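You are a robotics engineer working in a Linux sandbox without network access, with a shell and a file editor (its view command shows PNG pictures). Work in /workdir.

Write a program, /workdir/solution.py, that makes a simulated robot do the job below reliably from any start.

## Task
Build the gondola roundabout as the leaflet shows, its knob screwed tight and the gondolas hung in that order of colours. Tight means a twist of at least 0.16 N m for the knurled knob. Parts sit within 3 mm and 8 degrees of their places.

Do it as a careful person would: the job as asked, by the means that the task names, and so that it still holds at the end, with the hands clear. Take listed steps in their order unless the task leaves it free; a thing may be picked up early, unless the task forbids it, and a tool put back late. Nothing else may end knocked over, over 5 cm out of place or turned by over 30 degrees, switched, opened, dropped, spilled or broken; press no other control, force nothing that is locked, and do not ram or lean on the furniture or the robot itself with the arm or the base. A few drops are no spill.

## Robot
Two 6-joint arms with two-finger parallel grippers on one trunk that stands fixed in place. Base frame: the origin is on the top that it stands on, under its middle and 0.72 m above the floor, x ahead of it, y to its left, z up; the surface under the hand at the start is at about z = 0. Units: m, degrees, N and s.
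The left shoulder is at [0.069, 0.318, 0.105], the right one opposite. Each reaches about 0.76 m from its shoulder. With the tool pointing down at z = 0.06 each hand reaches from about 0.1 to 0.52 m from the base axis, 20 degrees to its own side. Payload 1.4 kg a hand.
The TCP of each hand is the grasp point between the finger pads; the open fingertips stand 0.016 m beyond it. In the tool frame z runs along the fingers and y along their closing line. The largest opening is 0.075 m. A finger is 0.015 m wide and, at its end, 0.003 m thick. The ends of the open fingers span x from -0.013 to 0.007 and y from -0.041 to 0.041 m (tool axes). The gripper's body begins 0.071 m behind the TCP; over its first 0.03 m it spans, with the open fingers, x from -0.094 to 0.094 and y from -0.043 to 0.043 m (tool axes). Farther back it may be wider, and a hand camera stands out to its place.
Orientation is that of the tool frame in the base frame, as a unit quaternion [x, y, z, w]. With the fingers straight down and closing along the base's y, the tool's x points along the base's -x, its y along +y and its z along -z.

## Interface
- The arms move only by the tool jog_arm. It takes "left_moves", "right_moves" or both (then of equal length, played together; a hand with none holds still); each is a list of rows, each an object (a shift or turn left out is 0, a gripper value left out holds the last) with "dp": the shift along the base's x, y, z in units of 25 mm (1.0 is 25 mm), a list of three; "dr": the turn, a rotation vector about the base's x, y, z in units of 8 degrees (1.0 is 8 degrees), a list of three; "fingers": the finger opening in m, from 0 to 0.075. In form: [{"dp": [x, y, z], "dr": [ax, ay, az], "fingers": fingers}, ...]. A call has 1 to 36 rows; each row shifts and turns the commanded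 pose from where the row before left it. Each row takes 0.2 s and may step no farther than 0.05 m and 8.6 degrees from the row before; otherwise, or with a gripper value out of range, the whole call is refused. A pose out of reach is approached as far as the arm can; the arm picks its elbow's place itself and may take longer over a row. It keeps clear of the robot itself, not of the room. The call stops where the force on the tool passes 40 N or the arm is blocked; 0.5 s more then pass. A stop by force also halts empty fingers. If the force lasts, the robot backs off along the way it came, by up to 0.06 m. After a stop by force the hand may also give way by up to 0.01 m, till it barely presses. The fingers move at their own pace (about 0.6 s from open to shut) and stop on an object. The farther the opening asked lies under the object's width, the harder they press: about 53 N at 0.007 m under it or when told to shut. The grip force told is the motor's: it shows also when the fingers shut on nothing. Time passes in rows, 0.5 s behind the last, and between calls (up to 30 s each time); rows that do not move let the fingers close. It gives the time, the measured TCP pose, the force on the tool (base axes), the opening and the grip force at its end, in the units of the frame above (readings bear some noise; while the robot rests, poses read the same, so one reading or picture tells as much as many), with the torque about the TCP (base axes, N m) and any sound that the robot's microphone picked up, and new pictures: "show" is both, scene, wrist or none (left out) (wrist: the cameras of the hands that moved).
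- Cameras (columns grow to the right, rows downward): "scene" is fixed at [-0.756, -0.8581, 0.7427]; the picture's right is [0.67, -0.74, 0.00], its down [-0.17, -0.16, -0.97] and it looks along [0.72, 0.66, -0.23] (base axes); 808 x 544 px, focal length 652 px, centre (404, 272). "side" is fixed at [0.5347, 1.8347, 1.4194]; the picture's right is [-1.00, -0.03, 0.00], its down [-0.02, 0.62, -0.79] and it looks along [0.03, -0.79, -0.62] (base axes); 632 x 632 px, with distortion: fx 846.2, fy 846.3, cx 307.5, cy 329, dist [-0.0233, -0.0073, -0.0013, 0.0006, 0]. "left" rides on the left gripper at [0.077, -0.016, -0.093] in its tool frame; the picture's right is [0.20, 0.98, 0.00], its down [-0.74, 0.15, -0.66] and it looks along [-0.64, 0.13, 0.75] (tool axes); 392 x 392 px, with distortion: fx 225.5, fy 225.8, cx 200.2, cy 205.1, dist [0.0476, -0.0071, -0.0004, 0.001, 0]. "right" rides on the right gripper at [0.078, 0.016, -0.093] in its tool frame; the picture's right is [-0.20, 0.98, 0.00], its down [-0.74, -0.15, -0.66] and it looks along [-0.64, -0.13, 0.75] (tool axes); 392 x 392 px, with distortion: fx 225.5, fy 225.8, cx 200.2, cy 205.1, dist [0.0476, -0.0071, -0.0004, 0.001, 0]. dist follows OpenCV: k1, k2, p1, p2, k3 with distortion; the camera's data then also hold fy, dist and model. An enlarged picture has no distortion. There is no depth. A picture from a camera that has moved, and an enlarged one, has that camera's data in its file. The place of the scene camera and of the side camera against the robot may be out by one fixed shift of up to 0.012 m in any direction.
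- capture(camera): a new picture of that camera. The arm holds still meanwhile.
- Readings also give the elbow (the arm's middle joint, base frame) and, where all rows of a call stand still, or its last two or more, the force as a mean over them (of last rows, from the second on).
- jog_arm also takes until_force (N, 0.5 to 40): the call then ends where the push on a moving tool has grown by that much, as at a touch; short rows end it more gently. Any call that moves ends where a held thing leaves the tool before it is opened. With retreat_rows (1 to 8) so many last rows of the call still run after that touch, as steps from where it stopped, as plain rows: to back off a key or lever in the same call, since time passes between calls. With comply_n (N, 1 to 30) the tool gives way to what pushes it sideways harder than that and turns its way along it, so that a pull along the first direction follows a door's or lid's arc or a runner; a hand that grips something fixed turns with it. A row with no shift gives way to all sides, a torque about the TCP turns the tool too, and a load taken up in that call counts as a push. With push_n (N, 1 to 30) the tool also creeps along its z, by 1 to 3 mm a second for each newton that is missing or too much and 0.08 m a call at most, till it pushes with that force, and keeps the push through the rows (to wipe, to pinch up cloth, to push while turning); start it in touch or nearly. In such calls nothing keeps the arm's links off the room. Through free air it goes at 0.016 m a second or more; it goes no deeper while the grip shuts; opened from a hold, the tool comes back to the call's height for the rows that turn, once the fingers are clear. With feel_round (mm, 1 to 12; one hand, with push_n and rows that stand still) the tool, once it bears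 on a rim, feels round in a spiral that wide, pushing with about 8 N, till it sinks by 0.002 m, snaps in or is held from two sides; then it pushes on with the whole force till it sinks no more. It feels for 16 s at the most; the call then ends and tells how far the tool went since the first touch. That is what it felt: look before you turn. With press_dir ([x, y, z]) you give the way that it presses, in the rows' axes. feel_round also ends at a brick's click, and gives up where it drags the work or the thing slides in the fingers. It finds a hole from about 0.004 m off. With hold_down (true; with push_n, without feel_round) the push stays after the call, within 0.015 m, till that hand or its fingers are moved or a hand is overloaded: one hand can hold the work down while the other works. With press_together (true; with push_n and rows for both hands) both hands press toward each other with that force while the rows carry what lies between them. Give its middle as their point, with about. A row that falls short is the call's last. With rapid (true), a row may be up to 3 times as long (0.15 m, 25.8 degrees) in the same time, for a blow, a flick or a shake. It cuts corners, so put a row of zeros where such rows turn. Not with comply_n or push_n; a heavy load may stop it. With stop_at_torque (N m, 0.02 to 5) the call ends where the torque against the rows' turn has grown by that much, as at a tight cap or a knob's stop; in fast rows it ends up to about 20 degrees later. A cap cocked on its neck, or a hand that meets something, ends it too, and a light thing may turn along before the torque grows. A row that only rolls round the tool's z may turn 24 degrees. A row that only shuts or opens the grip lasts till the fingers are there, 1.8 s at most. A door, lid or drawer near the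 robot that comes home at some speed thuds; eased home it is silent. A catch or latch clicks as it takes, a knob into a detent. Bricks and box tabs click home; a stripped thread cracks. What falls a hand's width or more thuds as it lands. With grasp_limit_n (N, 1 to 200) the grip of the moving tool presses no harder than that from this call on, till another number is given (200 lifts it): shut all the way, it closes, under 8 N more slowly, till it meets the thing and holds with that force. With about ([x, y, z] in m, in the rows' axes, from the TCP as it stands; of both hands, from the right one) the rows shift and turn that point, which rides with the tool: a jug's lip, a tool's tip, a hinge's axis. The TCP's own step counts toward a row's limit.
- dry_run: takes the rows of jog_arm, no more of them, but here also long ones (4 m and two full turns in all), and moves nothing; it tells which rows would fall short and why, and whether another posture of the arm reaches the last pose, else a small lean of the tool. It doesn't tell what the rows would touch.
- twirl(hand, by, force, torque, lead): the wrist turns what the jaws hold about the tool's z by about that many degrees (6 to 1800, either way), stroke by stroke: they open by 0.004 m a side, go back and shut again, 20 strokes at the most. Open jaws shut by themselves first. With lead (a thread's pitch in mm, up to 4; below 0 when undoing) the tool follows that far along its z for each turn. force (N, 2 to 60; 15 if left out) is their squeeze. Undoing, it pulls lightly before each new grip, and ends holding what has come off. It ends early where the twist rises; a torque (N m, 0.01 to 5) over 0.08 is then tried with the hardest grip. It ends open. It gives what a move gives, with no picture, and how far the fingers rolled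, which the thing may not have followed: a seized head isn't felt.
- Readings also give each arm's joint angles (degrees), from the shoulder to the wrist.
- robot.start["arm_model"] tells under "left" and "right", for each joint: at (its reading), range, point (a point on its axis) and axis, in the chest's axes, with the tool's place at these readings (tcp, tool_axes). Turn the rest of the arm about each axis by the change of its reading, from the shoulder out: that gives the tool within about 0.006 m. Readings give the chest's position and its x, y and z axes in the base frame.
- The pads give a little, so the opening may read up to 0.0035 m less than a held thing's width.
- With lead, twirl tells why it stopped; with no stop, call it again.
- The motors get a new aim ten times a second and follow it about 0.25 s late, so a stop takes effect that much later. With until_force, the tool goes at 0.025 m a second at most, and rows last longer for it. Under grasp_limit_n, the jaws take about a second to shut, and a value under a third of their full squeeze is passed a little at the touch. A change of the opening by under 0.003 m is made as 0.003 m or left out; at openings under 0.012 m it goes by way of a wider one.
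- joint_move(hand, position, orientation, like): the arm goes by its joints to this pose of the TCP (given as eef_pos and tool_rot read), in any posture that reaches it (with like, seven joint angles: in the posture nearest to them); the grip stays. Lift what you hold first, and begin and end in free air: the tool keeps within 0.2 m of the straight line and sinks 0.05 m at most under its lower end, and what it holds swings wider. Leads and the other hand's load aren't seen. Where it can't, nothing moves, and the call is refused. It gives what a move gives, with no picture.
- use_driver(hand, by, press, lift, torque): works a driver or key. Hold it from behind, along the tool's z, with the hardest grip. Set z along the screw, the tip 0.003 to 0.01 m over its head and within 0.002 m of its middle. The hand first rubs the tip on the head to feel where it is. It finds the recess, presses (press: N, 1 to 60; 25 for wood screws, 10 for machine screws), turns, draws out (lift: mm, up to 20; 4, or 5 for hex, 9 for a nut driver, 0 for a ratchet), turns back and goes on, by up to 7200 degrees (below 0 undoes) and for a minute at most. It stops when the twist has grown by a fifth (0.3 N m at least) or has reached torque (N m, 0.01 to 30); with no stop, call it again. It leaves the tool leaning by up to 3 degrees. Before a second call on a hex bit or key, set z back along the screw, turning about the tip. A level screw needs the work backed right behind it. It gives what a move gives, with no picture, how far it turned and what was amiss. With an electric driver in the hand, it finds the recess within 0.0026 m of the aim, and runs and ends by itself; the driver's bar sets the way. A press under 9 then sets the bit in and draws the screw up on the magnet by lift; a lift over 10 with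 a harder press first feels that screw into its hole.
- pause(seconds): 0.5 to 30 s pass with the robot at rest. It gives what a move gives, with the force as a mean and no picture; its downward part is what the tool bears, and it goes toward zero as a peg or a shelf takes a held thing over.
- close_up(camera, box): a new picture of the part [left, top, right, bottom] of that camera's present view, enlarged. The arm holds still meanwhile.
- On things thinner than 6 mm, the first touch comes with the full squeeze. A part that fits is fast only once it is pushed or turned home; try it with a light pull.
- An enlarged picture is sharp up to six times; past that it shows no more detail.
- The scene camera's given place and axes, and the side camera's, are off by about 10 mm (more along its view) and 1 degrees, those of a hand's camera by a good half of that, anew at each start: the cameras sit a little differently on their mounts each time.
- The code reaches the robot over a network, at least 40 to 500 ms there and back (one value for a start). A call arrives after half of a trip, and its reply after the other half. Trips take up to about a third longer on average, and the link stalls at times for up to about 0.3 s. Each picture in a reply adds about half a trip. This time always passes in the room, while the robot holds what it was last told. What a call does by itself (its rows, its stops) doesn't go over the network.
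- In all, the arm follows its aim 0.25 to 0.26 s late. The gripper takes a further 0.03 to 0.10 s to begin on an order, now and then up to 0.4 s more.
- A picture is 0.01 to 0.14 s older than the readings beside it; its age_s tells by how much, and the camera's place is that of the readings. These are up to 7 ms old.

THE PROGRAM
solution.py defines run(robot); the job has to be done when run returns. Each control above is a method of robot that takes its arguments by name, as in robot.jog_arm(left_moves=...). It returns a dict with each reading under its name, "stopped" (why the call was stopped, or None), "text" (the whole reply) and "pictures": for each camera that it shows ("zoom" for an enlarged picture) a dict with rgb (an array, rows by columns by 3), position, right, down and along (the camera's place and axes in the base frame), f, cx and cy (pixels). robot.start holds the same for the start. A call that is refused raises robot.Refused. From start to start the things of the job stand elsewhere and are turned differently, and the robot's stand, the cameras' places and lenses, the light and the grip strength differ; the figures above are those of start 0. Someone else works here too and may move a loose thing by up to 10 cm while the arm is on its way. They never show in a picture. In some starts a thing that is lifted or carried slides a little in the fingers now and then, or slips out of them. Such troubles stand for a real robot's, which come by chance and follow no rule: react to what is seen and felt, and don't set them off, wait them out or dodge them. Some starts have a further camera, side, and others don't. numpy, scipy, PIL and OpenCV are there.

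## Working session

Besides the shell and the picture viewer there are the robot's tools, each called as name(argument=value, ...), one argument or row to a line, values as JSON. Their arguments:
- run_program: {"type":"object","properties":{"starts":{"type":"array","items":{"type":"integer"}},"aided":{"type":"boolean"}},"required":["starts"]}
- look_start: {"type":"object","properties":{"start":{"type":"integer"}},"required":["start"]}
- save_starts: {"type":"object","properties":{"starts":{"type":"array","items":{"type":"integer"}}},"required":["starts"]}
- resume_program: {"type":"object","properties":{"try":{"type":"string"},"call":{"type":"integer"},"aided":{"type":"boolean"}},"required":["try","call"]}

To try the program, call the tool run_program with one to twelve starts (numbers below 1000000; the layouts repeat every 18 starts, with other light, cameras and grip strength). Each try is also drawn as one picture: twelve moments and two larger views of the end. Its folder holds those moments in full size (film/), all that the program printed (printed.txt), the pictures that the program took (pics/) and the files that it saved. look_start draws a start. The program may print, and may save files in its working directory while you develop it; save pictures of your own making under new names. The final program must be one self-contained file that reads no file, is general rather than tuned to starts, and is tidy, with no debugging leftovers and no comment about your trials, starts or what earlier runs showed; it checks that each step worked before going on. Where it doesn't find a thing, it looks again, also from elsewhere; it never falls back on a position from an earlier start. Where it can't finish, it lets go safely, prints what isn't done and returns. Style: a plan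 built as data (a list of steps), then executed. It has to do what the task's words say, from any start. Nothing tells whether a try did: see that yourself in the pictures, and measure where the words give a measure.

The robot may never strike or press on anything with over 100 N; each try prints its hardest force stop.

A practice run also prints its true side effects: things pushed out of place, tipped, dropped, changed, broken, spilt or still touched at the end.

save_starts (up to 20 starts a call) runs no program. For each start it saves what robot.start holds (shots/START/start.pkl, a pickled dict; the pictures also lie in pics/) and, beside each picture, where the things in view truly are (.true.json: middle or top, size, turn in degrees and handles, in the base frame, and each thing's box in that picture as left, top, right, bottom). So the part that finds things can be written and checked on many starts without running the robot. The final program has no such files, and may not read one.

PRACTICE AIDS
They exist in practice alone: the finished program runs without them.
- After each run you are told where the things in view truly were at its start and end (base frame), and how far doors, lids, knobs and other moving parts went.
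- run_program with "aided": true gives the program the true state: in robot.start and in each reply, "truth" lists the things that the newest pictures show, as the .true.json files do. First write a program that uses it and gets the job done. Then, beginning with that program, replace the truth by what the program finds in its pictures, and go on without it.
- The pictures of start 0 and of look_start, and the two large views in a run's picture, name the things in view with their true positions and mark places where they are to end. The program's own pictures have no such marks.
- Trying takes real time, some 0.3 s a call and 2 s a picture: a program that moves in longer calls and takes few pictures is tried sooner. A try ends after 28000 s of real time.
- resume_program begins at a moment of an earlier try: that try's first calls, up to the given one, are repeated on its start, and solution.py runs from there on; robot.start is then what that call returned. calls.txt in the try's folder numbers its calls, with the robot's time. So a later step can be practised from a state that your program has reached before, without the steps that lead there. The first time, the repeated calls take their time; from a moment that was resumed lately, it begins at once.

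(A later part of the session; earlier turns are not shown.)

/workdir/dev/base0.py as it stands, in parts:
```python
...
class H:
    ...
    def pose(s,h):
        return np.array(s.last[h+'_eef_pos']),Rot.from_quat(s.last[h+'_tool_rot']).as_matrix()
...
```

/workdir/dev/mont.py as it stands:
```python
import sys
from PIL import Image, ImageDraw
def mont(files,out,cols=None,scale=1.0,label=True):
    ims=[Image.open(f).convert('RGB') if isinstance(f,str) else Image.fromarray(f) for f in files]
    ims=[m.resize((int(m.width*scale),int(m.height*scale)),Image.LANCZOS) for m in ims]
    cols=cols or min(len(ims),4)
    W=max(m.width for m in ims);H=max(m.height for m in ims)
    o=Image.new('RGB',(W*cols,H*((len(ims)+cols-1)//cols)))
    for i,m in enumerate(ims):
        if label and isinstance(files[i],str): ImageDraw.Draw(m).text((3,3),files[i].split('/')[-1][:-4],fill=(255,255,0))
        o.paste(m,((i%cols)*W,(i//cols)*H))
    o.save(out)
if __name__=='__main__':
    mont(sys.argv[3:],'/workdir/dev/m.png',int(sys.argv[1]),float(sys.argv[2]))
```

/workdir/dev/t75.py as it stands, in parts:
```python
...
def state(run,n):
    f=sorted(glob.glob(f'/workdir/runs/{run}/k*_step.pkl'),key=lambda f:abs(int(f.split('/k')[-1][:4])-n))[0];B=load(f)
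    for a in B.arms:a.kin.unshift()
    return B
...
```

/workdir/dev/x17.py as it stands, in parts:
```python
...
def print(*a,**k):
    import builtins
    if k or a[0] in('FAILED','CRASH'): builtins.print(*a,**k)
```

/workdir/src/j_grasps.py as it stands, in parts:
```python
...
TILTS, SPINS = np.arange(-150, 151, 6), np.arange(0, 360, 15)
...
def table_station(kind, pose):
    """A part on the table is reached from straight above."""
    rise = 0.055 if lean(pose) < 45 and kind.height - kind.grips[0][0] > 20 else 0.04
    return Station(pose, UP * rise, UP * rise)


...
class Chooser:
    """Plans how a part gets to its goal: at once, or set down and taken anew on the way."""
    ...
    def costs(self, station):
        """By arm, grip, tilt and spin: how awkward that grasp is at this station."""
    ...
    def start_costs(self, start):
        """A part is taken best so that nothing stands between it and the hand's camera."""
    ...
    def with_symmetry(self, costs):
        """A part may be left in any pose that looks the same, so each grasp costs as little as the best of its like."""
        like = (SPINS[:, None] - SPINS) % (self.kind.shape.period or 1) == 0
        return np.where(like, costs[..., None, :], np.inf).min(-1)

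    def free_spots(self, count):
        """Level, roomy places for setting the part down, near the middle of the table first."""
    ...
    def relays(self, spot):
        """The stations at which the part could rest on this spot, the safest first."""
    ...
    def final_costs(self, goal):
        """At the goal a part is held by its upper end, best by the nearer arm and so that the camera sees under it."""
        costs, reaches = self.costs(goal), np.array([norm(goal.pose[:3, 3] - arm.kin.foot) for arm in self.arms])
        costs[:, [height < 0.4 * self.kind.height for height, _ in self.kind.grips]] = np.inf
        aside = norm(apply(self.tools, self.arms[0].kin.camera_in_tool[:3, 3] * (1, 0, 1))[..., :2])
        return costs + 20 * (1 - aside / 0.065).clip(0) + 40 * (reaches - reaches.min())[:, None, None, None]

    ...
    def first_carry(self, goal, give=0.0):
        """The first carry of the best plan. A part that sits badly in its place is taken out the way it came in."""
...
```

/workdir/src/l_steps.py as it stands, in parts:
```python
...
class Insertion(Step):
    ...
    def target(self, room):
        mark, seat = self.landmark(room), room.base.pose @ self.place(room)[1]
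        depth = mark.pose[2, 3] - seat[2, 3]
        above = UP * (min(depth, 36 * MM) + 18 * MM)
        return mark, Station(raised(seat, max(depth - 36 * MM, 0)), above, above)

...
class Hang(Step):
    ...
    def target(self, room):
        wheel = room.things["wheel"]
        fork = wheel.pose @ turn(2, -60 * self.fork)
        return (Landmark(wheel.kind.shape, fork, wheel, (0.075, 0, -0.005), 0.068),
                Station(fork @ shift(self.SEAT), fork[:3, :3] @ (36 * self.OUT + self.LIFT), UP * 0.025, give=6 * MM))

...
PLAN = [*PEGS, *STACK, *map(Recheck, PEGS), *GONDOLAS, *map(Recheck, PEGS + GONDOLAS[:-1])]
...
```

```bash
cd /workdir; grep -ah " lost " runs/04[0-35]*/log.txt runs/03*/log.txt | sed 's/the commanded pose is now the measured one//' | cut -c1-170 | head -60; grep -n "grips\|Kind(" src/d_parts.py | head -40
```

```text
[169 t472 c50] lost stopped in row 6 (left hand): the held thing left the tool;  0.0 [0.418 0.29  0.107]
[633 t1291 c71] lost stopped in row 3 (left hand): the held thing left the tool;  0.0 [0.379 0.295 0.212]
[508 t993 c71] lost stopped in row 11 (right hand): the held thing left the tool;  0.0 [ 0.377 -0.226  0.204]
[368 t773 c61] lost stopped in row 5 (left hand): the held thing left the tool;  0.0 [0.447 0.347 0.133]
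[464 t982 c76] lost stopped in row 7 (left hand): the held thing left the tool;  0.0 [0.301 0.024 0.055]
[910 t1874 c147] lost stopped in row 8 (left hand): the held thing left the tool;  0.0 [0.32  0.447 0.128]
[2502 t5171 c310] lost stopped in row 16 (right hand): the held thing left the tool;  0.0 [ 0.37  -0.067  0.072]
[1715 t3902 c249] lost None 0.0 [ 0.354 -0.096  0.087]
[2203 t4238 c390] lost stopped in row 7 (left hand): the held thing left the tool;  0.0 [ 0.315 -0.011  0.18 ]
[444 t988 c78] lost stopped in row 15 (left hand): the held thing left the tool;  0.0 [0.341 0.326 0.167]
[396 t799 c35] lost stopped in row 6 (left hand): the held thing left the tool;  0.0 [0.239 0.529 0.083]
[473 t980 c40] lost stopped in row 10 (left hand): the held thing left the tool;  0.0 [0.275 0.485 0.273]
[1102 t1876 c89] lost stopped in row 8 (left hand): the held thing left the tool;  0.0 [0.245 0.334 0.172]
[1314 t2284 c140] lost stopped in row 6 (left hand): the held thing left the tool;  0.0 [0.461 0.336 0.193]
[1440 t2527 c157] lost stopped in row 6 (left hand): the held thing left the tool;  0.0 [ 0.319 -0.129  0.118]
[223 t577 c44] lost stopped in row 7 (left hand): the held thing left the tool;  0.0 [0.355 0.373 0.13 ]
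[764 t1934 c217] lost stopped in row 12 (left hand): the held thing left the tool;  0.0 [0.327 0.02  0.213]
[674 t1342 c60] lost stopped in row 7 (left hand): the held thing left the tool;  0.0 [0.38  0.289 0.21 ]
[1262 t2528 c106] lost stopped in row 17 (left hand): the held thing left the tool;  0.0 [0.449 0.048 0.176]
[918 t1751 c71] lost stopped in row 7 (left hand): the held thing left the tool;  0.0 [0.367 0.576 0.099]
[246 t581 c33] lost stopped in row 7 (left hand): the held thing left the tool;  0.0 [0.35  0.559 0.104]
[1006 t2528 c558] lost stopped in row 6 (right hand): the held thing left the tool;  0.0 [ 0.257 -0.005  0.121]
[335 t651 c56] lost stopped in row 6 (left hand): the held thing left the tool;  0.007 [0.302 0.148 0.193]
[160 t422 c60] lost stopped in row 6 (left hand): the held thing left the tool;  0.0 [0.463 0.348 0.106]
[372 t813 c88] lost stopped in row 8 (left hand): the held thing left the tool;  0.0 [0.4   0.428 0.162]
[509 t984 c114] lost stopped in row 6 (left hand): the held thing left the tool;  0.0 [ 0.354 -0.056  0.069]
[819 t1632 c145] lost stopped in row 18 (left hand): the held thing left the tool;  0.0 [0.379 0.047 0.224]
[381 t818 c66] lost stopped in row 19 (left hand): the held thing left the tool;  0.0 [0.307 0.314 0.297]
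[1331 t2647 c135] lost stopped in row 8 (left hand): the held thing left the tool;  0.0 [0.294 0.088 0.235]
[1471 t2930 c151] lost stopped in row 5 (left hand): the held thing left the tool;  0.0 [0.312 0.433 0.157]
[158 t386 c30] lost stopped in row 11 (left hand): the held thing left the tool;  0.0 [0.243 0.274 0.124]
[486 t858 c51] lost stopped in row 7 (left hand): the held thing left the tool;  0.0 [0.183 0.008 0.298]
[1335 t2251 c134] lost stopped in row 10 (left hand): the held thing left the tool;  0.0 [0.206 0.036 0.315]
[242 t558 c38] lost stopped in row 6 (left hand): the held thing left the tool;  0.0 [0.224 0.426 0.1  ]
66:    grips: tuple = ()       # the heights at which the pads may hold it, and its widths there
103:    return Kind(Shape(faces, 360), "white", [PLATE.at(shift(-GRAZE * UP)), drum(4, 0, MAST_TOP)], 100, PLATE_TOP)
118:    return Kind(Shape(faces, 360), "felt", solids, 0, 0)
125:    return Kind(Shape(faces, 360), "white", [box(*sheet).at(leaning), box((0, 150), sheet[1], (0, 4))], 210, 260)
144:    return Kind(Shape(faces, 60), "grey", solids, 91, 24, grips=((19, 30),), likely=0.21, sure=0.3, wobbles=True)
148:    return Kind(Shape(tube(radius, height, colour)), colour, [drum(radius, 0, height)], radius, height,
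149:                lying=(90, radius), grips=((grip, 2 * radius),), reversible=True,
155:    return Kind(Shape(lathe(profile, "brown")), "brown", [drum(29, 0, 6), drum(22, 0, 10), drum(12, 0, 22)],
156:                29, 22, grips=((20.5, 24),))
161:    return Kind(Shape(lathe(profile, "red", play=0.25)), "red", [drum(15, 0, 18)], 15, 18,
162:                lying=(90, 14.5), grips=((11, 29.5),))
171:    return Kind(Shape(faces, 180), colour, [drum(4, 0, 64), box((-4.5, 4.5), (-13, 13), (42, 62))], 13, 64,
172:                lying=(90, 4.3), grips=((54, 26), (20, 8)), steady=False, play=10)
178:    return Kind(Shape(lathe(profile, "wood", play=0.2, sides=20)), "green",
180:                lying=(102, 21), grips=((31, 30), (43.5, 25), (11, 8)), steady=False, play=10)
188:    return Kind(Shape(faces), colour, [drum(17.5, 0, 38), drum(2.4, 38, 60), drum(7.8, 60, 74)], 17, 74,
189:                lying=(90, 17), grips=((71.5, 15.6), (20, 36), (66, 15.6)), play=6)
```

```bash
cd /workdir; grep -a "carry fir\|socket \|TROUBLE\|RETRY\| lost \|===== Plug\|set down\|gripped" runs/045_start155/log.txt | cut -c1-190 | head -120
```

```text
[153 t387 c27] ===== Plug(name='blue flag', socket='near right') 0
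[167 t418 c28] gripped 0.025 0.026 49.5 [0.52, -0.18, -0.31] mm [-0.56, -0.55, -0.21] deg
[197 t467 c29] ===== Plug(name='red flag', socket='near left') 0
[205 t485 c29] gripped 0.008 0.009 21.6 [0.3, 0.28, 0.31] mm [-0.04, 0.13, 0.01] deg
[235 t555 c32] ===== Plug(name='fir 1', socket='far left') 0
[235 t555 c33] carry fir 1 left grip 0 tilt 18 cost 2.048 1.295 (array([0.338, 0.272, 0.018]), array([ 0.004, -0.001,  1.   ]))
[245 t579 c33] gripped 0.028 0.03 46.7 [-0.87, 0.05, -0.52] mm [-0.3, -0.2, 0.12] deg
[246 t581 c33] lost stopped in row 7 (left hand): the held thing left the tool; the commanded pose is now the measured one 0.0 [0.35  0.559 0.104]
[247 t582 c33] TROUBLE the fir 1 slipped out of the left hand
[247 t582 c33] ===== Plug(name='fir 1', socket='far left') 1
[338 t794 c54] carry fir 1 left grip 0 tilt 120 cost 23.62 1.355 (array([0.289, 0.027, 0.03 ]), array([-0.847, -0.489, -0.208]))
[338 t794 c58] carry fir 1 left grip 0 tilt 120 cost 23.664 1.355 (array([0.289, 0.027, 0.03 ]), array([-0.847, -0.489, -0.208]))
[338 t794 c58] socket Plug(name='fir 1', socket='far left')
[338 t794 c65] carry fir 1 left grip 2 tilt 126 cost 50.911 2.561 (array([ 0.207, -0.021,  0.03 ]), array([-0.489, -0.847, -0.208]))
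[338 t794 c69] carry fir 1 left grip 0 tilt 120 cost 23.62 1.355 (array([0.289, 0.027, 0.03 ]), array([-0.847, -0.489, -0.208]))
[338 t794 c73] carry fir 1 left grip 0 tilt 120 cost 23.62 1.355 (array([0.289, 0.027, 0.03 ]), array([-0.847, -0.489, -0.208]))
[338 t794 c77] carry fir 1 left grip 0 tilt 120 cost 24.263 1.355 (array([0.289, 0.027, 0.03 ]), array([-0.847, -0.489, -0.208]))
[338 t794 c84] carry fir 1 left grip 0 tilt 126 cost 49.159 1.28 (array([ 0.207, -0.021,  0.03 ]), array([-0.489, -0.847, -0.208]))
[338 t794 c89] carry fir 1 left grip 2 tilt 126 cost 26.236 2.561 (array([0.289, 0.027, 0.03 ]), array([-0.847, -0.489, -0.208]))
[348 t842 c91] gripped 0.014 0.016 52.5 [-0.22, -0.38, -0.34] mm [-0.32, 0.1, -0.01] deg
[353 t855 c91] set down [0.73, -0.1, -0.04] mm [-0.07, 0.06, -0.23] deg [0.5, 0.6, 0.2]
[356 t860 c98] carry fir 1 left grip 1 tilt 114 cost 27.448 5.874 (array([ 0.214, -0.07 ,  0.03 ]), array([-0.978,  0.   , -0.208]))
[356 t860 c103] carry fir 1 left grip 0 tilt 120 cost 21.832 1.355 (array([ 0.214, -0.07 ,  0.03 ]), array([-0.978,  0.   , -0.208]))
[370 t896 c103] gripped 0.023 0.025 47.2 [0.42, -0.12, -0.03] mm [0.02, -0.26, -0.06] deg
[377 t917 c104] set down [1.32, 0.11, 1.9] mm [-0.36, -0.28, 0.39] deg [-0.1, 0.7, 2.9]
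[380 t922 c109] carry fir 1 left grip 1 tilt -54 cost 14.799 3.163 (array([0.339, 0.271, 0.017]), array([ 0.002, -0.001,  1.   ]))
[392 t950 c109] gripped 0.023 0.025 50.5 [0.04, 0.06, 0.94] mm [0.3, 0.16, 0.08] deg
[424 t1015 c112] ===== Plug(name='fir 2', socket='far right') 0
[424 t1015 c116] carry fir 2 left grip 0 tilt -72 cost 19.933 1.73 (array([ 0.197, -0.099,  0.03 ]), array([-0.489,  0.847, -0.208]))
[424 t1015 c116] socket Plug(name='fir 2', socket='far right')
[424 t1015 c123] carry fir 2 left grip 0 tilt -78 cost 26.64 1.824 (array([ 0.209, -0.053,  0.03 ]), array([-0.847, -0.489, -0.208]))
[424 t1015 c128] carry fir 2 left grip 0 tilt -72 cost 19.933 1.73 (array([ 0.197, -0.099,  0.03 ]), array([-0.489,  0.847, -0.208]))
[424 t1015 c135] carry fir 2 left grip 0 tilt -78 cost 26.64 1.824 (array([ 0.209, -0.053,  0.03 ]), array([-0.847, -0.489, -0.208]))
[435 t1060 c138] gripped 0.014 0.016 52.0 [0.21, -0.32, 0.69] mm [-0.27, -0.22, -0.19] deg
[439 t1068 c138] set down [1.5, -0.12, -0.33] mm [-0.05, 0.01, -0.23] deg [-0.1, 0.1, 0.4]
[442 t1072 c144] carry fir 2 left grip 0 tilt -78 cost 28.636 1.824 (array([ 0.209, -0.043,  0.03 ]), array([-0.847, -0.489, -0.208]))
[442 t1072 c148] carry fir 2 left grip 0 tilt -72 cost 19.934 1.73 (array([ 0.197, -0.089,  0.03 ]), array([-0.489,  0.847, -0.208]))
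[442 t1072 c154] carry fir 2 left grip 0 tilt -78 cost 28.636 1.824 (array([ 0.209, -0.043,  0.03 ]), array([-0.847, -0.489, -0.208]))
[455 t1108 c157] gripped 0.014 0.016 45.1 [-0.32, -0.11, -1.66] mm [-0.48, 0.31, -0.02] deg
[459 t1116 c157] set down [0.54, 1.34, 1.02] mm [0.13, -0.02, 0.07] deg [0.6, -0.3, 1.2]
[462 t1120 c163] carry fir 2 left grip 0 tilt -78 cost 28.636 1.824 (array([ 0.209, -0.043,  0.03 ]), array([-0.847, -0.489, -0.208]))
[462 t1120 c168] carry fir 2 left grip 0 tilt -72 cost 19.934 1.73 (array([ 0.197, -0.089,  0.03 ]), array([-0.489,  0.847, -0.208]))
[462 t1120 c174] carry fir 2 left grip 0 tilt -78 cost 28.636 1.824 (array([ 0.209, -0.043,  0.03 ]), array([-0.847, -0.489, -0.208]))
[471 t1152 c176] gripped 0.014 0.016 48.9 [-0.27, -0.4, -0.25] mm [-0.34, 0.33, 0.03] deg
[475 t1159 c176] set down [-0.23, 0.5, -0.74] mm [-0.06, 0.06, 0.07] deg [-0.3, -0.3, 0.2]
[478 t1164 c183] carry fir 2 left grip 0 tilt -78 cost 26.64 1.824 (array([ 0.209, -0.053,  0.03 ]), array([-0.847, -0.489, -0.208]))
[478 t1164 c187] carry fir 2 left grip 0 tilt -72 cost 19.933 1.73 (array([ 0.197, -0.099,  0.03 ]), array([-0.489,  0.847, -0.208]))
[478 t1164 c193] carry fir 2 left grip 0 tilt -78 cost 26.64 1.824 (array([ 0.209, -0.053,  0.03 ]), array([-0.847, -0.489, -0.208]))
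[486 t1194 c196] gripped 0.014 0.016 48.5 [0.41, -0.84, 0.32] mm [-0.46, -0.1, -0.29] deg
[490 t1201 c196] set down [0.26, 0.09, 0.23] mm [0.03, 0.12, -0.1] deg [0.2, 0.2, 0.4]
[493 t1205 c202] carry fir 2 left grip 0 tilt -78 cost 26.64 1.824 (array([ 0.209, -0.053,  0.03 ]), array([-0.847, -0.489, -0.208]))
[493 t1205 c206] carry fir 2 left grip 0 tilt -72 cost 19.933 1.73 (array([ 0.197, -0.099,  0.03 ]), array([-0.489,  0.847, -0.208]))
[493 t1205 c212] carry fir 2 left grip 0 tilt -78 cost 26.64 1.824 (array([ 0.209, -0.053,  0.03 ]), array([-0.847, -0.489, -0.208]))
[504 t1239 c215] gripped 0.014 0.016 48.6 [0.75, -0.32, 0.39] mm [-0.35, -0.04, -0.13] deg
[508 t1246 c215] set down [0.06, 0.63, -0.54] mm [0.2, -0.11, -0.01] deg [-1.1, -0.3, 0.6]
[511 t1251 c222] carry fir 2 left grip 0 tilt -78 cost 26.64 1.824 (array([ 0.209, -0.053,  0.03 ]), array([-0.847, -0.489, -0.208]))
[511 t1251 c226] carry fir 2 left grip 0 tilt -72 cost 19.933 1.73 (array([ 0.197, -0.099,  0.03 ]), array([-0.489,  0.847, -0.208]))
[511 t1251 c233] carry fir 2 left grip 0 tilt -78 cost 26.64 1.824 (array([ 0.209, -0.053,  0.03 ]), array([-0.847, -0.489, -0.208]))
[521 t1284 c235] gripped 0.014 0.016 48.9 [-0.29, -0.31, -0.04] mm [-0.25, -0.0, 0.04] deg
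[525 t1292 c235] set down [-0.36, 0.89, -0.43] mm [0.01, 0.08, 0.01] deg [-0.1, 0.4, 0.2]
[528 t1296 c242] carry fir 2 left grip 0 tilt -78 cost 26.64 1.824 (array([ 0.209, -0.053,  0.03 ]), array([-0.847, -0.489, -0.208]))
[528 t1296 c246] carry fir 2 left grip 0 tilt -72 cost 19.933 1.73 (array([ 0.197, -0.099,  0.03 ]), array([-0.489,  0.847, -0.208]))
[528 t1296 c252] carry fir 2 left grip 0 tilt -78 cost 26.64 1.824 (array([ 0.209, -0.053,  0.03 ]), array([-0.847, -0.489, -0.208]))
[536 t1326 c255] gripped 0.014 0.016 44.7 [0.93, -0.52, 0.13] mm [-0.19, 0.23, -0.01] deg
[540 t1334 c255] set down [-0.13, 1.09, -0.55] mm [-0.01, 0.09, 0.05] deg [-0.4, -1.0, 1.4]
[543 t1338 c255] TROUBLE the fir 2 could not be brought to its place
[543 t1338 c255] ===== Plug(name='fir 2', socket='far right') 1
[623 t1534 c269] carry fir 2 left grip 0 tilt -72 cost 20.018 1.713 (array([ 0.197, -0.099,  0.03 ]), array([-0.489,  0.847, -0.208]))
[623 t1534 c269] socket Plug(name='fir 2', socket='far right')
[623 t1534 c274] carry fir 2 left grip 0 tilt -78 cost 26.615 1.798 (array([ 0.209, -0.053,  0.03 ]), array([-0.847, -0.489, -0.208]))
[623 t1534 c278] carry fir 2 left grip 0 tilt -72 cost 20.018 1.713 (array([ 0.197, -0.099,  0.03 ]), array([-0.489,  0.847, -0.208]))
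[623 t1534 c284] carry fir 2 left grip 0 tilt -78 cost 26.615 1.798 (array([ 0.209, -0.053,  0.03 ]), array([-0.847, -0.489, -0.208]))
[633 t1577 c287] gripped 0.014 0.016 43.3 [-0.06, -0.55, 0.06] mm [-0.21, 0.3, -0.33] deg
[637 t1584 c287] set down [-0.03, -0.57, 0.14] mm [-0.15, 0.13, 0.09] deg [-0.1, 0.7, 0.9]
[640 t1588 c293] carry fir 2 left grip 0 tilt -78 cost 26.615 1.798 (array([ 0.209, -0.053,  0.03 ]), array([-0.847, -0.489, -0.208]))
[640 t1588 c297] carry fir 2 left grip 0 tilt -72 cost 20.018 1.713 (array([ 0.197, -0.099,  0.03 ]), array([-0.489,  0.847, -0.208]))
[640 t1588 c303] carry fir 2 left grip 0 tilt -78 cost 26.615 1.798 (array([ 0.209, -0.053,  0.03 ]), array([-0.847, -0.489, -0.208]))
[647 t1617 c306] gripped 0.014 0.016 49.1 [0.38, -0.26, 0.2] mm [-0.0, 0.11, 0.06] deg
[651 t1624 c306] set down [-0.25, -0.01, 0.19] mm [-0.0, 0.05, 0.03] deg [-0.1, 0.0, 1.8]
[654 t1629 c312] carry fir 2 left grip 0 tilt -78 cost 26.615 1.798 (array([ 0.209, -0.053,  0.03 ]), array([-0.847, -0.489, -0.208]))
[654 t1629 c316] carry fir 2 left grip 0 tilt -72 cost 20.018 1.713 (array([ 0.197, -0.099,  0.03 ]), array([-0.489,  0.847, -0.208]))
[654 t1629 c321] carry fir 2 left grip 0 tilt -78 cost 26.615 1.798 (array([ 0.209, -0.053,  0.03 ]), array([-0.847, -0.489, -0.208]))
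[665 t1661 c323] gripped 0.014 0.016 50.0 [-0.19, -0.25, -0.16] mm [0.4, 0.31, -0.12] deg
[669 t1668 c324] set down [-0.5, -0.65, 0.08] mm [-0.21, 0.02, -0.01] deg [0.2, 0.3, -0.2]
[672 t1672 c329] carry fir 2 left grip 0 tilt -78 cost 26.615 1.798 (array([ 0.209, -0.053,  0.03 ]), array([-0.847, -0.489, -0.208]))
[672 t1672 c333] carry fir 2 left grip 0 tilt -72 cost 20.018 1.713 (array([ 0.197, -0.099,  0.03 ]), array([-0.489,  0.847, -0.208]))
[672 t1672 c339] carry fir 2 left grip 0 tilt -78 cost 26.615 1.798 (array([ 0.209, -0.053,  0.03 ]), array([-0.847, -0.489, -0.208]))
[679 t1700 c342] gripped 0.014 0.016 47.2 [-0.52, -0.26, -1.85] mm [0.08, 0.11, -0.1] deg
[683 t1708 c342] set down [-0.39, -0.57, 0.43] mm [-0.06, 0.01, 0.03] deg [0.1, 0.7, 0.1]
[686 t1712 c348] carry fir 2 left grip 0 tilt -78 cost 26.615 1.798 (array([ 0.209, -0.053,  0.03 ]), array([-0.847, -0.489, -0.208]))
[686 t1712 c351] carry fir 2 left grip 0 tilt -72 cost 20.018 1.713 (array([ 0.197, -0.099,  0.03 ]), array([-0.489,  0.847, -0.208]))
[686 t1712 c357] carry fir 2 left grip 0 tilt -78 cost 26.615 1.798 (array([ 0.209, -0.053,  0.03 ]), array([-0.847, -0.489, -0.208]))
[696 t1742 c359] gripped 0.014 0.016 48.4 [-0.39, 0.67, 0.11] mm [-0.05, 0.34, 0.02] deg
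[700 t1749 c359] set down [-1.22, 0.7, 0.42] mm [0.13, 0.15, -0.01] deg [-0.3, 0.7, 3.3]
[703 t1754 c365] carry fir 2 left grip 0 tilt -78 cost 26.615 1.798 (array([ 0.209, -0.053,  0.03 ]), array([-0.847, -0.489, -0.208]))
[703 t1754 c368] carry fir 2 left grip 0 tilt -72 cost 20.018 1.713 (array([ 0.197, -0.099,  0.03 ]), array([-0.489,  0.847, -0.208]))
[703 t1754 c374] carry fir 2 left grip 0 tilt -78 cost 26.615 1.798 (array([ 0.209, -0.053,  0.03 ]), array([-0.847, -0.489, -0.208]))
[711 t1781 c376] gripped 0.014 0.016 48.5 [0.06, -0.18, -0.22] mm [-0.04, 0.12, -0.06] deg
[715 t1788 c376] set down [-0.13, -0.79, 0.46] mm [-0.18, -0.02, 0.13] deg [-0.1, -1.3, 0.6]
[718 t1792 c381] carry fir 2 left grip 0 tilt -78 cost 26.615 1.798 (array([ 0.209, -0.053,  0.03 ]), array([-0.847, -0.489, -0.208]))
[718 t1792 c385] carry fir 2 left grip 0 tilt -72 cost 20.018 1.713 (array([ 0.197, -0.099,  0.03 ]), array([-0.489,  0.847, -0.208]))
[718 t1792 c390] carry fir 2 left grip 0 tilt -78 cost 26.615 1.798 (array([ 0.209, -0.053,  0.03 ]), array([-0.847, -0.489, -0.208]))
[725 t1817 c392] gripped 0.014 0.016 49.3 [0.05, 0.27, -0.67] mm [0.08, 0.02, 0.08] deg
[729 t1824 c392] set down [-0.64, 0.45, 0.24] mm [0.01, 0.06, 0.01] deg [-0.1, 0.1, 2.6]
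[732 t1829 c392] TROUBLE the fir 2 could not be brought to its place
[732 t1829 c392] ===== Plug(name='fir 2', socket='far right') 2
[812 t2016 c403] carry fir 2 left grip 1 tilt -54 cost 16.803 5.622 (array([0.337, 0.115, 0.017]), array([ 0.002, -0.006,  1.   ]))
[812 t2016 c403] socket Plug(name='fir 2', socket='far right')
[812 t2016 c408] carry fir 2 left grip 0 tilt -78 cost 26.557 1.639 (array([ 0.209, -0.053,  0.03 ]), array([-0.847, -0.489, -0.208]))
[812 t2016 c412] carry fir 2 left grip 1 tilt -54 cost 16.803 5.622 (array([0.337, 0.115, 0.017]), array([ 0.002, -0.006,  1.   ]))
[812 t2016 c417] carry fir 2 left grip 0 tilt -78 cost 26.557 1.639 (array([ 0.209, -0.053,  0.03 ]), array([-0.847, -0.489, -0.208]))
[821 t2055 c420] gripped 0.014 0.016 51.9 [0.44, 0.15, 0.28] mm [0.04, 0.23, -0.05] deg
[825 t2062 c420] set down [0.69, -0.47, -1.3] mm [-0.05, 0.05, -0.16] deg [0.5, 0.4, 0.0]
[828 t2066 c425] carry fir 2 left grip 0 tilt -78 cost 26.557 1.639 (array([ 0.209, -0.053,  0.03 ]), array([-0.847, -0.489, -0.208]))
[828 t2066 c429] carry fir 2 left grip 1 tilt -54 cost 16.803 5.622 (array([0.337, 0.115, 0.017]), array([ 0.002, -0.006,  1.   ]))
[828 t2066 c434] carry fir 2 left grip 0 tilt -78 cost 26.557 1.639 (array([ 0.209, -0.053,  0.03 ]), array([-0.847, -0.489, -0.208]))
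[836 t2093 c436] gripped 0.014 0.016 42.9 [0.43, 0.53, -0.14] mm [-0.05, 0.27, 0.14] deg
[840 t2101 c436] set down [0.73, 0.1, -0.65] mm [0.14, 0.02, -0.25] deg [0.0, 0.1, -0.1]
[843 t2105 c441] carry fir 2 left grip 0 tilt -78 cost 26.557 1.639 (array([ 0.209, -0.053,  0.03 ]), array([-0.847, -0.489, -0.208]))
[843 t2105 c444] carry fir 2 left grip 1 tilt -54 cost 16.803 5.622 (array([0.337, 0.115, 0.017]), array([ 0.002, -0.006,  1.   ]))
```

```bash
cd /workdir; cat dev/t75.py dev/t76.py; grep -n "shunned" src/*.py; ls runs/045_start155 | grep step | head -12; cat src/i_survey.py
```

```text
from lib import *
def state(run,n):
    f=sorted(glob.glob(f'/workdir/runs/{run}/k*_step.pkl'),key=lambda f:abs(int(f.split('/k')[-1][:4])-n))[0];B=load(f)
    for a in B.arms:a.kin.unshift()
    return B
if __name__=='__main__':
  for run,n,hi,p in (('044_start145',488,634,(.323,.256,.06)),('044_start146',782,850,(.371,.055,.054))):
    B=state(run,n);V=pics(run,n,hi,B);room=B.room;p=np.array(p)
    for part in room.parts:
      if part.pose is None:
        for loc in (locate_part,locate_tumbled,lambda r,k,v,c:fit_tumbled(r,k,v,p)):
            t=time.time();f=loc(room,part.kind,V,cells_round(UP,np.inf))
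            print(part.name,len(V),loc.__name__,round(time.time()-t),f and (round(f.score,2),apply(f.pose,part.kind.spot),round(lean(f.pose))),flush=True)
        if f:
            part.pose=f.pose;st=[s for s in PLAN if getattr(s,'name',0)==part.name][0];room.unseen=[]
            print(next_carry(room,B.arms,part,st.target(room)[1]).cost)
from t75 import *
import lib,io
for run,n,name in (('044_start143',433,'red flag'),('044_start143',530,'red flag'),('044_start143',750,'red flag')):
    B=state(run,n);room=B.room;part=room.things[name];room.unseen=[];st=[s for s in PLAN if getattr(s,'name',0)==name][0]
    for a in B.arms:a.shunned=[]
    if n==750:
        for o in ('fir 1','fir 2','house','roof'): room.things[o].pose=None
    if part.pose is None: continue
    lib._G['log']=io.StringIO()
    print('==',name,part.middle,part.pose[:3,2],part.pose[:3,0]);t=time.time()
    for s in SOCKETS:
        c=next_carry(room,B.arms,part,replace(st,socket=s).target(room)[1]);print(s,c.cost,c.start.give,c.end.pose[:3,3])
    print(time.time()-t)
src/h_arm.py:83:        self.shunned = []    # postures in which something went wrong
src/h_arm.py:130:        """The square of the number of shunned postures that these postures are like."""
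src/h_arm.py:131:        return sum((np.exp(-(travel(q, shunned) / 0.1) ** 2) for shunned in self.shunned), np.zeros(q.shape[:-1])) ** 2
src/h_arm.py:257:            self.shunned.append(goal)
src/i_survey.py:181:            arm.shunned += [arm.q] + [view.q for view in self.views_of(arm)]
src/l_steps.py:49:                arm.shunned.append(arm.q)
src/l_steps.py:70:                arm.other.shunned.append(arm.other.q)
src/l_steps.py:366:            arm.shunned = []
src/l_steps.py:381:                    arm.shunned.append(arm.q)
k0153_step.pkl
k0197_step.pkl
k0235_step.pkl
k0247_step.pkl
k0424_step.pkl
k0543_step.pkl
k0732_step.pkl
k0920_step.pkl
k1007_step.pkl
k1127_step.pkl
k1167_step.pkl
k1206_step.pkl
# ---------------------------------------------------------------- the survey

def grid(xs, ys, z):
    return np.array(list(itertools.product(xs, ys, [z])))


def cells_round(place, radius):
    return norm((TABLE_GRID - place)[..., :2]) < radius


class Surveyor:
    """Looks over the table with both hands' cameras, calibrates the arms and finds the things."""

    def __init__(self, room, arms):
        self.room, self.arms, self.views = room, arms, []
        self.kins = [arm.kin for arm in arms]

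    def cover(self, arm, points, need, count, near, variety=0.0):
        """Takes up to count pictures that best show the points that need it, from as near as near (m)."""
        def worth(rays):
            return np.minimum(near / norm(rays), 1) ** 2 * (0.15 - 0.55 * unit(rays)[:, 2])

        promise = np.array([worth(rays) * seen for rays, seen in arm.sights(points, 0.012)], np.float16)
        novelty = np.full(len(arm.lookouts), 90.0)
        for _ in range(count):
            gains = sum(wanted * row.astype(np.float32) for wanted, row in zip(need, promise))
            if not arm.go_to_lookout(-gains / gains.max() * (novelty > 20) - variety * novelty / 90):
                break
            view = arm.look()
            self.views.append(view)
            eye = view.pose[:3, 3]
            shown = view.shows(view.project(points), 8) & (view.depth(points) > 0.05)
            shown &= gaps_to([self.room.fixtures], sight_lines(eye, points)).min(1) > 0
            need *= 1 - worth(points - eye) * shown
            novelty = np.minimum(novelty, norm(arm.lookouts - arm.q))

    def adjust(self, tolerances):
        """Adjusts the arms' calibration and the things' poses to all the pictures."""
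        for tolerance in tolerances:
            sightings = []
            for thing in self.room.standing([self.room.leaflet]):
                shape, others = thing.kind.shape, self.room.shapes([thing])
                views = self.views if shape.reach > 0.1 else best_views(self.views, thing.middle, shape.reach, 6)
                found = [find_edges(view, shape, thing.pose, tolerance, others, 500 if shape.reach > 0.1 else 120) for view in views]
                sightings += [(thing, edges.weigh(thing.pose)) for edges in found if len(edges.points) > 30]
            calibrate(self.kins, sightings, 2)

    def views_of(self, arm):
        return [view for view in self.views if view.kin is arm.kin]

    def raise_hands(self):
        for arm in self.arms:
            arm.swing(np.array([arm.q[0], 0, 62, 80, 0, arm.q[5]]))
            arm.regain_aim()
            arm.play([arm.aim] * 3, WIDE, show="wrist")
            arm.kin.take_mount(arm.reply)

    def find_bearings(self):
        """From high up, finds the fingers, the base, the tray and the leaflet, and by that the furniture."""
        room, points = self.room, grid(np.arange(0.15, 0.5, 0.06), np.arange(-0.45, 0.5, 0.06), 0.03)
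        for arm in self.arms:
            self.cover(arm, points, np.ones(len(points)), 5, 0.5, variety=0.2)
            take_out_cast(arm.kin, [view.rgb[view.clear == 0] for view in self.views_of(arm)], GRIPPER_TINT)
            locate_fingers(arm.kin, self.views_of(arm))
            arm.set_fingers(0.0)
            arm.go(arm.home)
        for view in self.views:
            view.place()
            view.hide([apply(view.tool, block) for block in gripper_blocks(view.opening)], 3)
        room.base.pose = locate_base(self.views)
        calibrate(self.kins, sight_base(self.views, room.base), 4)
        room.tray.pose = locate_tray(self.views, room.base)
        room.leaflet.pose = locate_leaflet(self.views, room.tray, room.shapes())
        room.unseen = UNSEEN_PARTS

    def calibrate_arms(self):
        """Looks at the base from unlike postures, and adjusts the arms' models to the pictures."""
        base = self.room.base
        points = apply(base.pose, np.r_[grid((-90, 0, 90), (-90, 0, 90), PLATE_TOP), [(0, 0, MAST_TOP)] * 2] * MM)
        for arm in self.arms:
            arm.place_lookouts()
            self.cover(arm, points, np.ones(len(points)), 4, 0.3, variety=0.5)
            arm.go(arm.home)
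        calibrate(self.kins, sight_base(self.views, base), 4)
        for view in self.views:
            view.place()
        self.room.tray.pose = locate_tray(self.views, base)
        self.adjust([3 * MM, MM])

    def balance_colours(self):
        """Takes out each camera's cast by how it shows the tray's felt."""
        tray = self.room.tray
        felt, others = apply(tray.pose, grid(np.arange(*TRAY_X, 15), np.arange(*TRAY_Y, 15), 0) * MM), self.room.shapes([tray])
        for arm in self.arms:
            samples = [sample(view.rgb, view.project(felt))[unhidden(view, felt, others)] for view in self.views_of(arm)]
            take_out_cast(arm.kin, samples, FELT_TINT)

    def look_over_table(self):
        """Returns new pictures of the whole table."""
        first = len(self.views)
        points = apply(self.room.tray.pose, grid(np.arange(-0.35, 0.31, 0.05), np.arange(-0.66, 0.5, 0.05), 0.02))
        points = points[(gaps_to([self.room.fixtures], np.insert(points, 3, 0.0, 1)) > 0.01) & (points[:, 0] > -0.1)]
        need = np.where(self.room.level(points) > 0, 1.0, 0.5)
        for arm in self.arms:
            own = norm(points - arm.kin.foot) < norm(points - arm.other.kin.foot) + 0.05
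            arm.place_lookouts()
            self.cover(arm, points[own], need[own] * arm.random.uniform(0.5, 1, own.sum()), 4 + int(8 * own.mean()), 0.25)
            arm.go(arm.home)
        return self.views[first:]

    def look_round(self, place, radius):
        """Returns new pictures of what is round a place."""
        first, arm = len(self.views), min(self.arms, key=lambda a: norm(place - a.kin.foot))
        points = place + level_shifts(radius, radius / 3)
        self.cover(arm, points, np.ones(len(points)), 3, 0.12 + radius, variety=0.3)
        return self.views[first:]

    def examine(self, kind, place, tumbled):
        """The fit of a part in closer pictures of a place, or None. A resting pose is believed sooner than any other."""
        views = self.look_round(place, max(0.04, 0.7 * kind.shape.reach))
        found = locate_part(self.room, kind, views, cells_round(place, 0.06))
        found = found if found and found.score > kind.likely else None
        other = tumbled and fit_tumbled(self.room, kind, self.views, place)
        debug("examine", place, *[f and (round(float(f.score), 2), lean(f.pose).round(), apply(f.pose, kind.spot)) for f in (found, other)])  # dev
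        return other if other and other.score > 1.15 * (found.score if found else kind.likely) else found

    def find(self, part, views, locate, tumbled):
        """Looks for a part in these pictures. In doubt it takes a closer look, the sooner if the part may have tumbled."""
        kind, cells = part.kind, cells_round(UP, np.inf)
        for _ in range(2):
            found = locate(self.room, kind, views, cells)
            if found and found.score < (0.6 if tumbled else min(kind.sure, 1.3 * kind.likely)):
                place = apply(found.pose, kind.spot)
                debug("doubt", part.name, found.score, place)  # dev
                cells, found = cells & ~cells_round(place, 0.03), self.examine(kind, place, tumbled)
                if not found:
                    continue
            part.pose = found and found.pose
            debug("found", part.name, found and (round(float(found.score), 2), found.pose[:3, 3], lean(found.pose).round()))  # dev
            break

    def missing(self):
        """The parts whose place is not known, the most telling ones first."""
        return [part for kind in KINDS.values() for part in self.room.parts if part.kind is kind and part.pose is None]

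    def find_parts(self, views, tumbled=False):
        for part in self.missing():
            self.find(part, views, locate_part, tumbled)
        if self.missing():
            views = self.look_over_table()
        for part in self.missing():
            self.find(part, views, locate_part, tumbled)
        for part in self.missing():
            self.find(part, self.views, locate_tumbled, True)

    def survey(self):
        room = self.room
        self.raise_hands()
        for tries_left in (2, 1, 0):
            try:
                self.find_bearings()
                overviews = list(self.views)
                self.calibrate_arms()
                self.balance_colours()
                views = overviews + self.look_over_table()
                self.adjust([3 * MM, MM, 0.3 * MM])
                room.leaflet.pose = locate_leaflet(overviews, room.tray, room.shapes([room.leaflet]))
                self.find_parts(views)
                self.adjust([MM, 0.3 * MM])
                self.views, room.unseen = [], []
                return
            except Trouble as trouble:
                if not tries_left:
                    raise
                print(f"Survey: {trouble}")
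                self.start_afresh()

    def start_afresh(self):
        """Forgets what has been found, so that it is looked for from elsewhere."""
        for arm in self.arms:
            arm.shunned += [arm.q] + [view.q for view in self.views_of(arm)]
            arm.go(arm.home)
            arm.set_fingers(WIDE)
        for kin in self.kins:
            kin.set_calibration(np.zeros_like(ARM_SPREAD))
        for thing in self.room.standing():
            thing.pose = None
        self.views, self.room.unseen = [], UNSEEN_FURNITURE

    def follow_base(self, views):
        """Notes where the base is now. If it is not plainly where it was, it is also looked for afresh."""
        base = self.room.base
        refit = partial(fit, views, base.kind.shape, spread=RESTING, others=self.room.shapes([base]), tolerance=3 * MM)
        found = refit(base.pose)
        if found.score < 0.5:
            with suppress(Trouble):
                anew = refit(locate_base(views + self.look_round(base.pose[:3, 3], 0.15)))
                found = anew if anew.score > 1.2 * found.score else found
        debug("stock base", found.score, dmm(base.pose, found.pose))  # dev
        if found.score < LIKELY:
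            raise Trouble("the base was not found")
        self.room.move(base, found.pose)

    def take_stock(self):
        """Looks over the table anew, and finds again whatever is no longer where it was."""
        room = self.room
        self.views, room.unseen = [], UNSEEN_PARTS
        views = self.look_over_table()
        self.follow_base(views)
        for part in room.parts:
            if part.pose is not None and not part.on:
                near = best_views(views, part.middle, 0.5 * part.kind.shape.reach, 5)
                found = fit(near, part.kind.shape, part.pose, STANDING, room.shapes([part]), tolerance=3 * MM, count=150)
                debug("stock", part.name, found.score, dmm(part.pose, found.pose))  # dev
                part.pose = found.pose if found.score > part.kind.sure else None
        self.find_parts(views, tumbled=True)
        self.views, room.unseen = [], []
```

```bash
cd /workdir; cat > dev/t77.py <<'E'
from t75 import *
import lib,io
B=state('045_start155',543);room=B.room;part=room.things['fir 2'];room.unseen=[];st=PLAN[3]
print([len(a.shunned) for a in B.arms], B.arms[0].q)
sh=[a.shunned for a in B.arms]
for a in B.arms:a.shunned=[]
print(part.pose)
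goal=st.target(room)[1]
ch=Chooser(room,B.arms,part)
last=ch.with_symmetry(ch.final_costs(goal))
def am(c):
    i=np.unravel_index(c.argmin(),c.shape);return round(float(c.min()),2),i[0],i[1],TILTS[i[2]],SPINS[i[3]]
st0=table_station(part.kind,part.pose)
print('last',am(last),'first',am(ch.start_costs(st0)),'direct',am(ch.start_costs(st0)+last),'direct w/o vis',am(ch.costs(st0)+last))
c=ch.first_carry(goal);print(c.cost,c.end.pose)
print('at relay',am(ch.start_costs(c.end)+last),am(ch.costs(c.end)+last))
for spot in ch.free_spots(5):
    for r in ch.relays(spot):
        t=ch.costs(r)
        if np.isfinite((t+last).min()):print(spot,r.pose[:3,2],am(t+last),am(ch.start_costs(r)+last), am(ch.start_costs(st0)+ch.with_symmetry(t)))
E
time python dev/t77.py
```

```text
[1, 1] [ 38.108 -42.179 134.298  57.946 -44.811  92.836]
[[ 0.194 -0.275 -0.942  0.504]
 [-0.064 -0.961  0.268  0.58 ]
 [-0.979  0.008 -0.204  0.019]
 [ 0.     0.     0.     1.   ]]
last (0.74, np.int64(0), np.int64(0), np.int64(24), np.int64(0)) first (1.73, np.int64(0), np.int64(0), np.int64(-72), np.int64(180)) direct (inf, np.int64(0), np.int64(0), np.int64(-150), np.int64(0)) direct w/o vis (inf, np.int64(0), np.int64(0), np.int64(-150), np.int64(0))
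carry fir 2 left grip 0 tilt -78 cost 26.64 1.824 (array([ 0.209, -0.053,  0.03 ]), array([-0.847, -0.489, -0.208]))
26.63961077770147 [[ 0.18   0.5   -0.847  0.209]
 [ 0.104 -0.866 -0.489 -0.053]
 [-0.978  0.    -0.208  0.03 ]
 [ 0.     0.     0.     1.   ]]
at relay (18.61, np.int64(1), np.int64(1), np.int64(60), np.int64(0)) (18.61, np.int64(1), np.int64(1), np.int64(60), np.int64(0))
[ 0.18  -0.07   0.009] [-0.489  0.847 -0.208] (45.21, np.int64(0), np.int64(1), np.int64(-48), np.int64(195)) (45.21, np.int64(0), np.int64(1), np.int64(-48), np.int64(195)) (2.78, np.int64(0), np.int64(0), np.int64(-72), np.int64(180))
[ 0.18  -0.07   0.009] [-0.847 -0.489 -0.208] (18.61, np.int64(1), np.int64(1), np.int64(60), np.int64(0)) (18.61, np.int64(1), np.int64(1), np.int64(60), np.int64(0)) (4.03, np.int64(0), np.int64(0), np.int64(-78), np.int64(180))
[ 0.18  -0.07   0.009] [-0.489 -0.847 -0.208] (29.38, np.int64(1), np.int64(1), np.int64(-54), np.int64(195)) (29.38, np.int64(1), np.int64(1), np.int64(-54), np.int64(195)) (inf, np.int64(0), np.int64(0), np.int64(-150), np.int64(0))
[ 0.18  -0.07   0.009] [-0.    -0.978 -0.208] (22.9, np.int64(1), np.int64(1), np.int64(-54), np.int64(165)) (22.9, np.int64(1), np.int64(1), np.int64(-54), np.int64(165)) (inf, np.int64(0), np.int64(0), np.int64(-150), np.int64(0))
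[ 0.18  -0.07   0.009] [ 0.847 -0.489 -0.208] (40.43, np.int64(1), np.int64(1), np.int64(-60), np.int64(180)) (40.43, np.int64(1), np.int64(1), np.int64(-60), np.int64(180)) (inf, np.int64(0), np.int64(0), np.int64(-150), np.int64(0))
[ 0.18  -0.07   0.009] [0. 0. 1.] (1.21, np.int64(0), np.int64(0), np.int64(30), np.int64(285)) (1.21, np.int64(0), np.int64(0), np.int64(30), np.int64(285)) (inf, np.int64(0), np.int64(0), np.int64(-150), np.int64(0))
[ 0.35  -0.04   0.009] [-0.847  0.489 -0.208] (26.6, np.int64(1), np.int64(1), np.int64(-54), np.int64(180)) (31.6, np.int64(1), np.int64(1), np.int64(-54), np.int64(180)) (4.08, np.int64(0), np.int64(0), np.int64(-90), np.int64(165))
[ 0.35  -0.04   0.009] [-0.978  0.    -0.208] (22.39, np.int64(1), np.int64(1), np.int64(-54), np.int64(165)) (27.39, np.int64(1), np.int64(1), np.int64(-54), np.int64(165)) (3.14, np.int64(0), np.int64(0), np.int64(-72), np.int64(180))
[ 0.35  -0.04   0.009] [-0.847 -0.489 -0.208] (22.17, np.int64(1), np.int64(1), np.int64(-54), np.int64(165)) (22.17, np.int64(1), np.int64(1), np.int64(-54), np.int64(165)) (3.65, np.int64(0), np.int64(0), np.int64(-78), np.int64(180))
[ 0.35  -0.04   0.009] [-0.489 -0.847 -0.208] (40.94, np.int64(1), np.int64(1), np.int64(-60), np.int64(195)) (40.94, np.int64(1), np.int64(1), np.int64(-60), np.int64(195)) (5.14, np.int64(0), np.int64(0), np.int64(-96), np.int64(165))
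[ 0.35  -0.04   0.009] [-0.    -0.978 -0.208] (27.0, np.int64(1), np.int64(1), np.int64(-54), np.int64(180)) (27.0, np.int64(1), np.int64(1), np.int64(-54), np.int64(180)) (inf, np.int64(0), np.int64(0), np.int64(-150), np.int64(0))
[ 0.35  -0.04   0.009] [0. 0. 1.] (1.27, np.int64(0), np.int64(0), np.int64(30), np.int64(300)) (1.27, np.int64(0), np.int64(0), np.int64(30), np.int64(300)) (18.64, np.int64(0), np.int64(1), np.int64(-54), np.int64(180))
[ 0.27  -0.1    0.009] [-0.847  0.489 -0.208] (23.29, np.int64(1), np.int64(1), np.int64(-54), np.int64(165)) (23.29, np.int64(1), np.int64(1), np.int64(-54), np.int64(165)) (2.95, np.int64(0), np.int64(0), np.int64(-72), np.int64(180))
[ 0.27  -0.1    0.009] [-0.978  0.    -0.208] (22.5, np.int64(1), np.int64(1), np.int64(-54), np.int64(165)) (22.5, np.int64(1), np.int64(1), np.int64(-54), np.int64(165)) (3.28, np.int64(0), np.int64(0), np.int64(-72), np.int64(180))
[ 0.27  -0.1    0.009] [-0.847 -0.489 -0.208] (25.05, np.int64(1), np.int64(1), np.int64(-54), np.int64(180)) (25.05, np.int64(1), np.int64(1), np.int64(-54), np.int64(180)) (4.84, np.int64(0), np.int64(0), np.int64(-78), np.int64(180))
[ 0.27  -0.1    0.009] [-0.489 -0.847 -0.208] (40.64, np.int64(1), np.int64(1), np.int64(-60), np.int64(195)) (40.64, np.int64(1), np.int64(1), np.int64(-60), np.int64(195)) (inf, np.int64(0), np.int64(0), np.int64(-150), np.int64(0))
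[ 0.27  -0.1    0.009] [-0.    -0.978 -0.208] (27.7, np.int64(1), np.int64(1), np.int64(-54), np.int64(180)) (27.7, np.int64(1), np.int64(1), np.int64(-54), np.int64(180)) (inf, np.int64(0), np.int64(0), np.int64(-150), np.int64(0))
[ 0.27  -0.1    0.009] [ 0.489 -0.847 -0.208] (45.34, np.int64(1), np.int64(1), np.int64(-60), np.int64(180)) (45.34, np.int64(1), np.int64(1), np.int64(-60), np.int64(180)) (inf, np.int64(0), np.int64(0), np.int64(-150), np.int64(0))
[ 0.27  -0.1    0.009] [0. 0. 1.] (1.25, np.int64(0), np.int64(0), np.int64(30), np.int64(300)) (1.25, np.int64(0), np.int64(0), np.int64(30), np.int64(300)) (18.27, np.int64(0), np.int64(1), np.int64(-54), np.int64(180))
[0.18  0.02  0.009] [-0.847  0.489 -0.208] (17.39, np.int64(1), np.int64(1), np.int64(60), np.int64(0)) (17.39, np.int64(1), np.int64(1), np.int64(60), np.int64(0)) (2.93, np.int64(0), np.int64(0), np.int64(-72), np.int64(180))
[0.18  0.02  0.009] [-0.489 -0.847 -0.208] (20.23, np.int64(1), np.int64(1), np.int64(-54), np.int64(180)) (20.23, np.int64(1), np.int64(1), np.int64(-54), np.int64(180)) (inf, np.int64(0), np.int64(0), np.int64(-150), np.int64(0))
[0.18  0.02  0.009] [-0.    -0.978 -0.208] (22.59, np.int64(1), np.int64(1), np.int64(-54), np.int64(165)) (22.59, np.int64(1), np.int64(1), np.int64(-54), np.int64(165)) (inf, np.int64(0), np.int64(0), np.int64(-150), np.int64(0))
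[0.18  0.02  0.009] [ 0.489 -0.847 -0.208] (26.36, np.int64(1), np.int64(1), np.int64(-54), np.int64(180)) (26.36, np.int64(1), np.int64(1), np.int64(-54), np.int64(180)) (inf, np.int64(0), np.int64(0), np.int64(-150), np.int64(0))
[0.18  0.02  0.009] [0. 0. 1.] (1.2, np.int64(0), np.int64(0), np.int64(30), np.int64(300)) (1.2, np.int64(0), np.int64(0), np.int64(30), np.int64(300)) (inf, np.int64(0), np.int64(0), np.int64(-150), np.int64(0))
[0.3   0.04  0.009] [-0.978  0.    -0.208] (44.61, np.int64(1), np.int64(1), np.int64(-60), np.int64(195)) (44.61, np.int64(1), np.int64(1), np.int64(-60), np.int64(195)) (4.0, np.int64(0), np.int64(0), np.int64(-90), np.int64(165))
[0.3   0.04  0.009] [-0.    -0.978 -0.208] (28.91, np.int64(1), np.int64(1), np.int64(-54), np.int64(165)) (28.91, np.int64(1), np.int64(1), np.int64(-54), np.int64(165)) (inf, np.int64(0), np.int64(0), np.int64(-150), np.int64(0))
[0.3   0.04  0.009] [ 0.489 -0.847 -0.208] (23.78, np.int64(1), np.int64(1), np.int64(-54), np.int64(165)) (23.78, np.int64(1), np.int64(1), np.int64(-54), np.int64(165)) (inf, np.int64(0), np.int64(0), np.int64(-150), np.int64(0))
[0.3   0.04  0.009] [ 0.847 -0.489 -0.208] (45.2, np.int64(1), np.int64(1), np.int64(-60), np.int64(195)) (45.2, np.int64(1), np.int64(1), np.int64(-60), np.int64(195)) (inf, np.int64(0), np.int64(0), np.int64(-150), np.int64(0))
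[0.3   0.04  0.009] [0. 0. 1.] (1.77, np.int64(0), np.int64(0), np.int64(12), np.int64(15)) (1.77, np.int64(0), np.int64(0), np.int64(12), np.int64(15)) (inf, np.int64(0), np.int64(0), np.int64(-150), np.int64(0))
real	0m25.611s
user	0m24.147s
sys	0m0.700s
```

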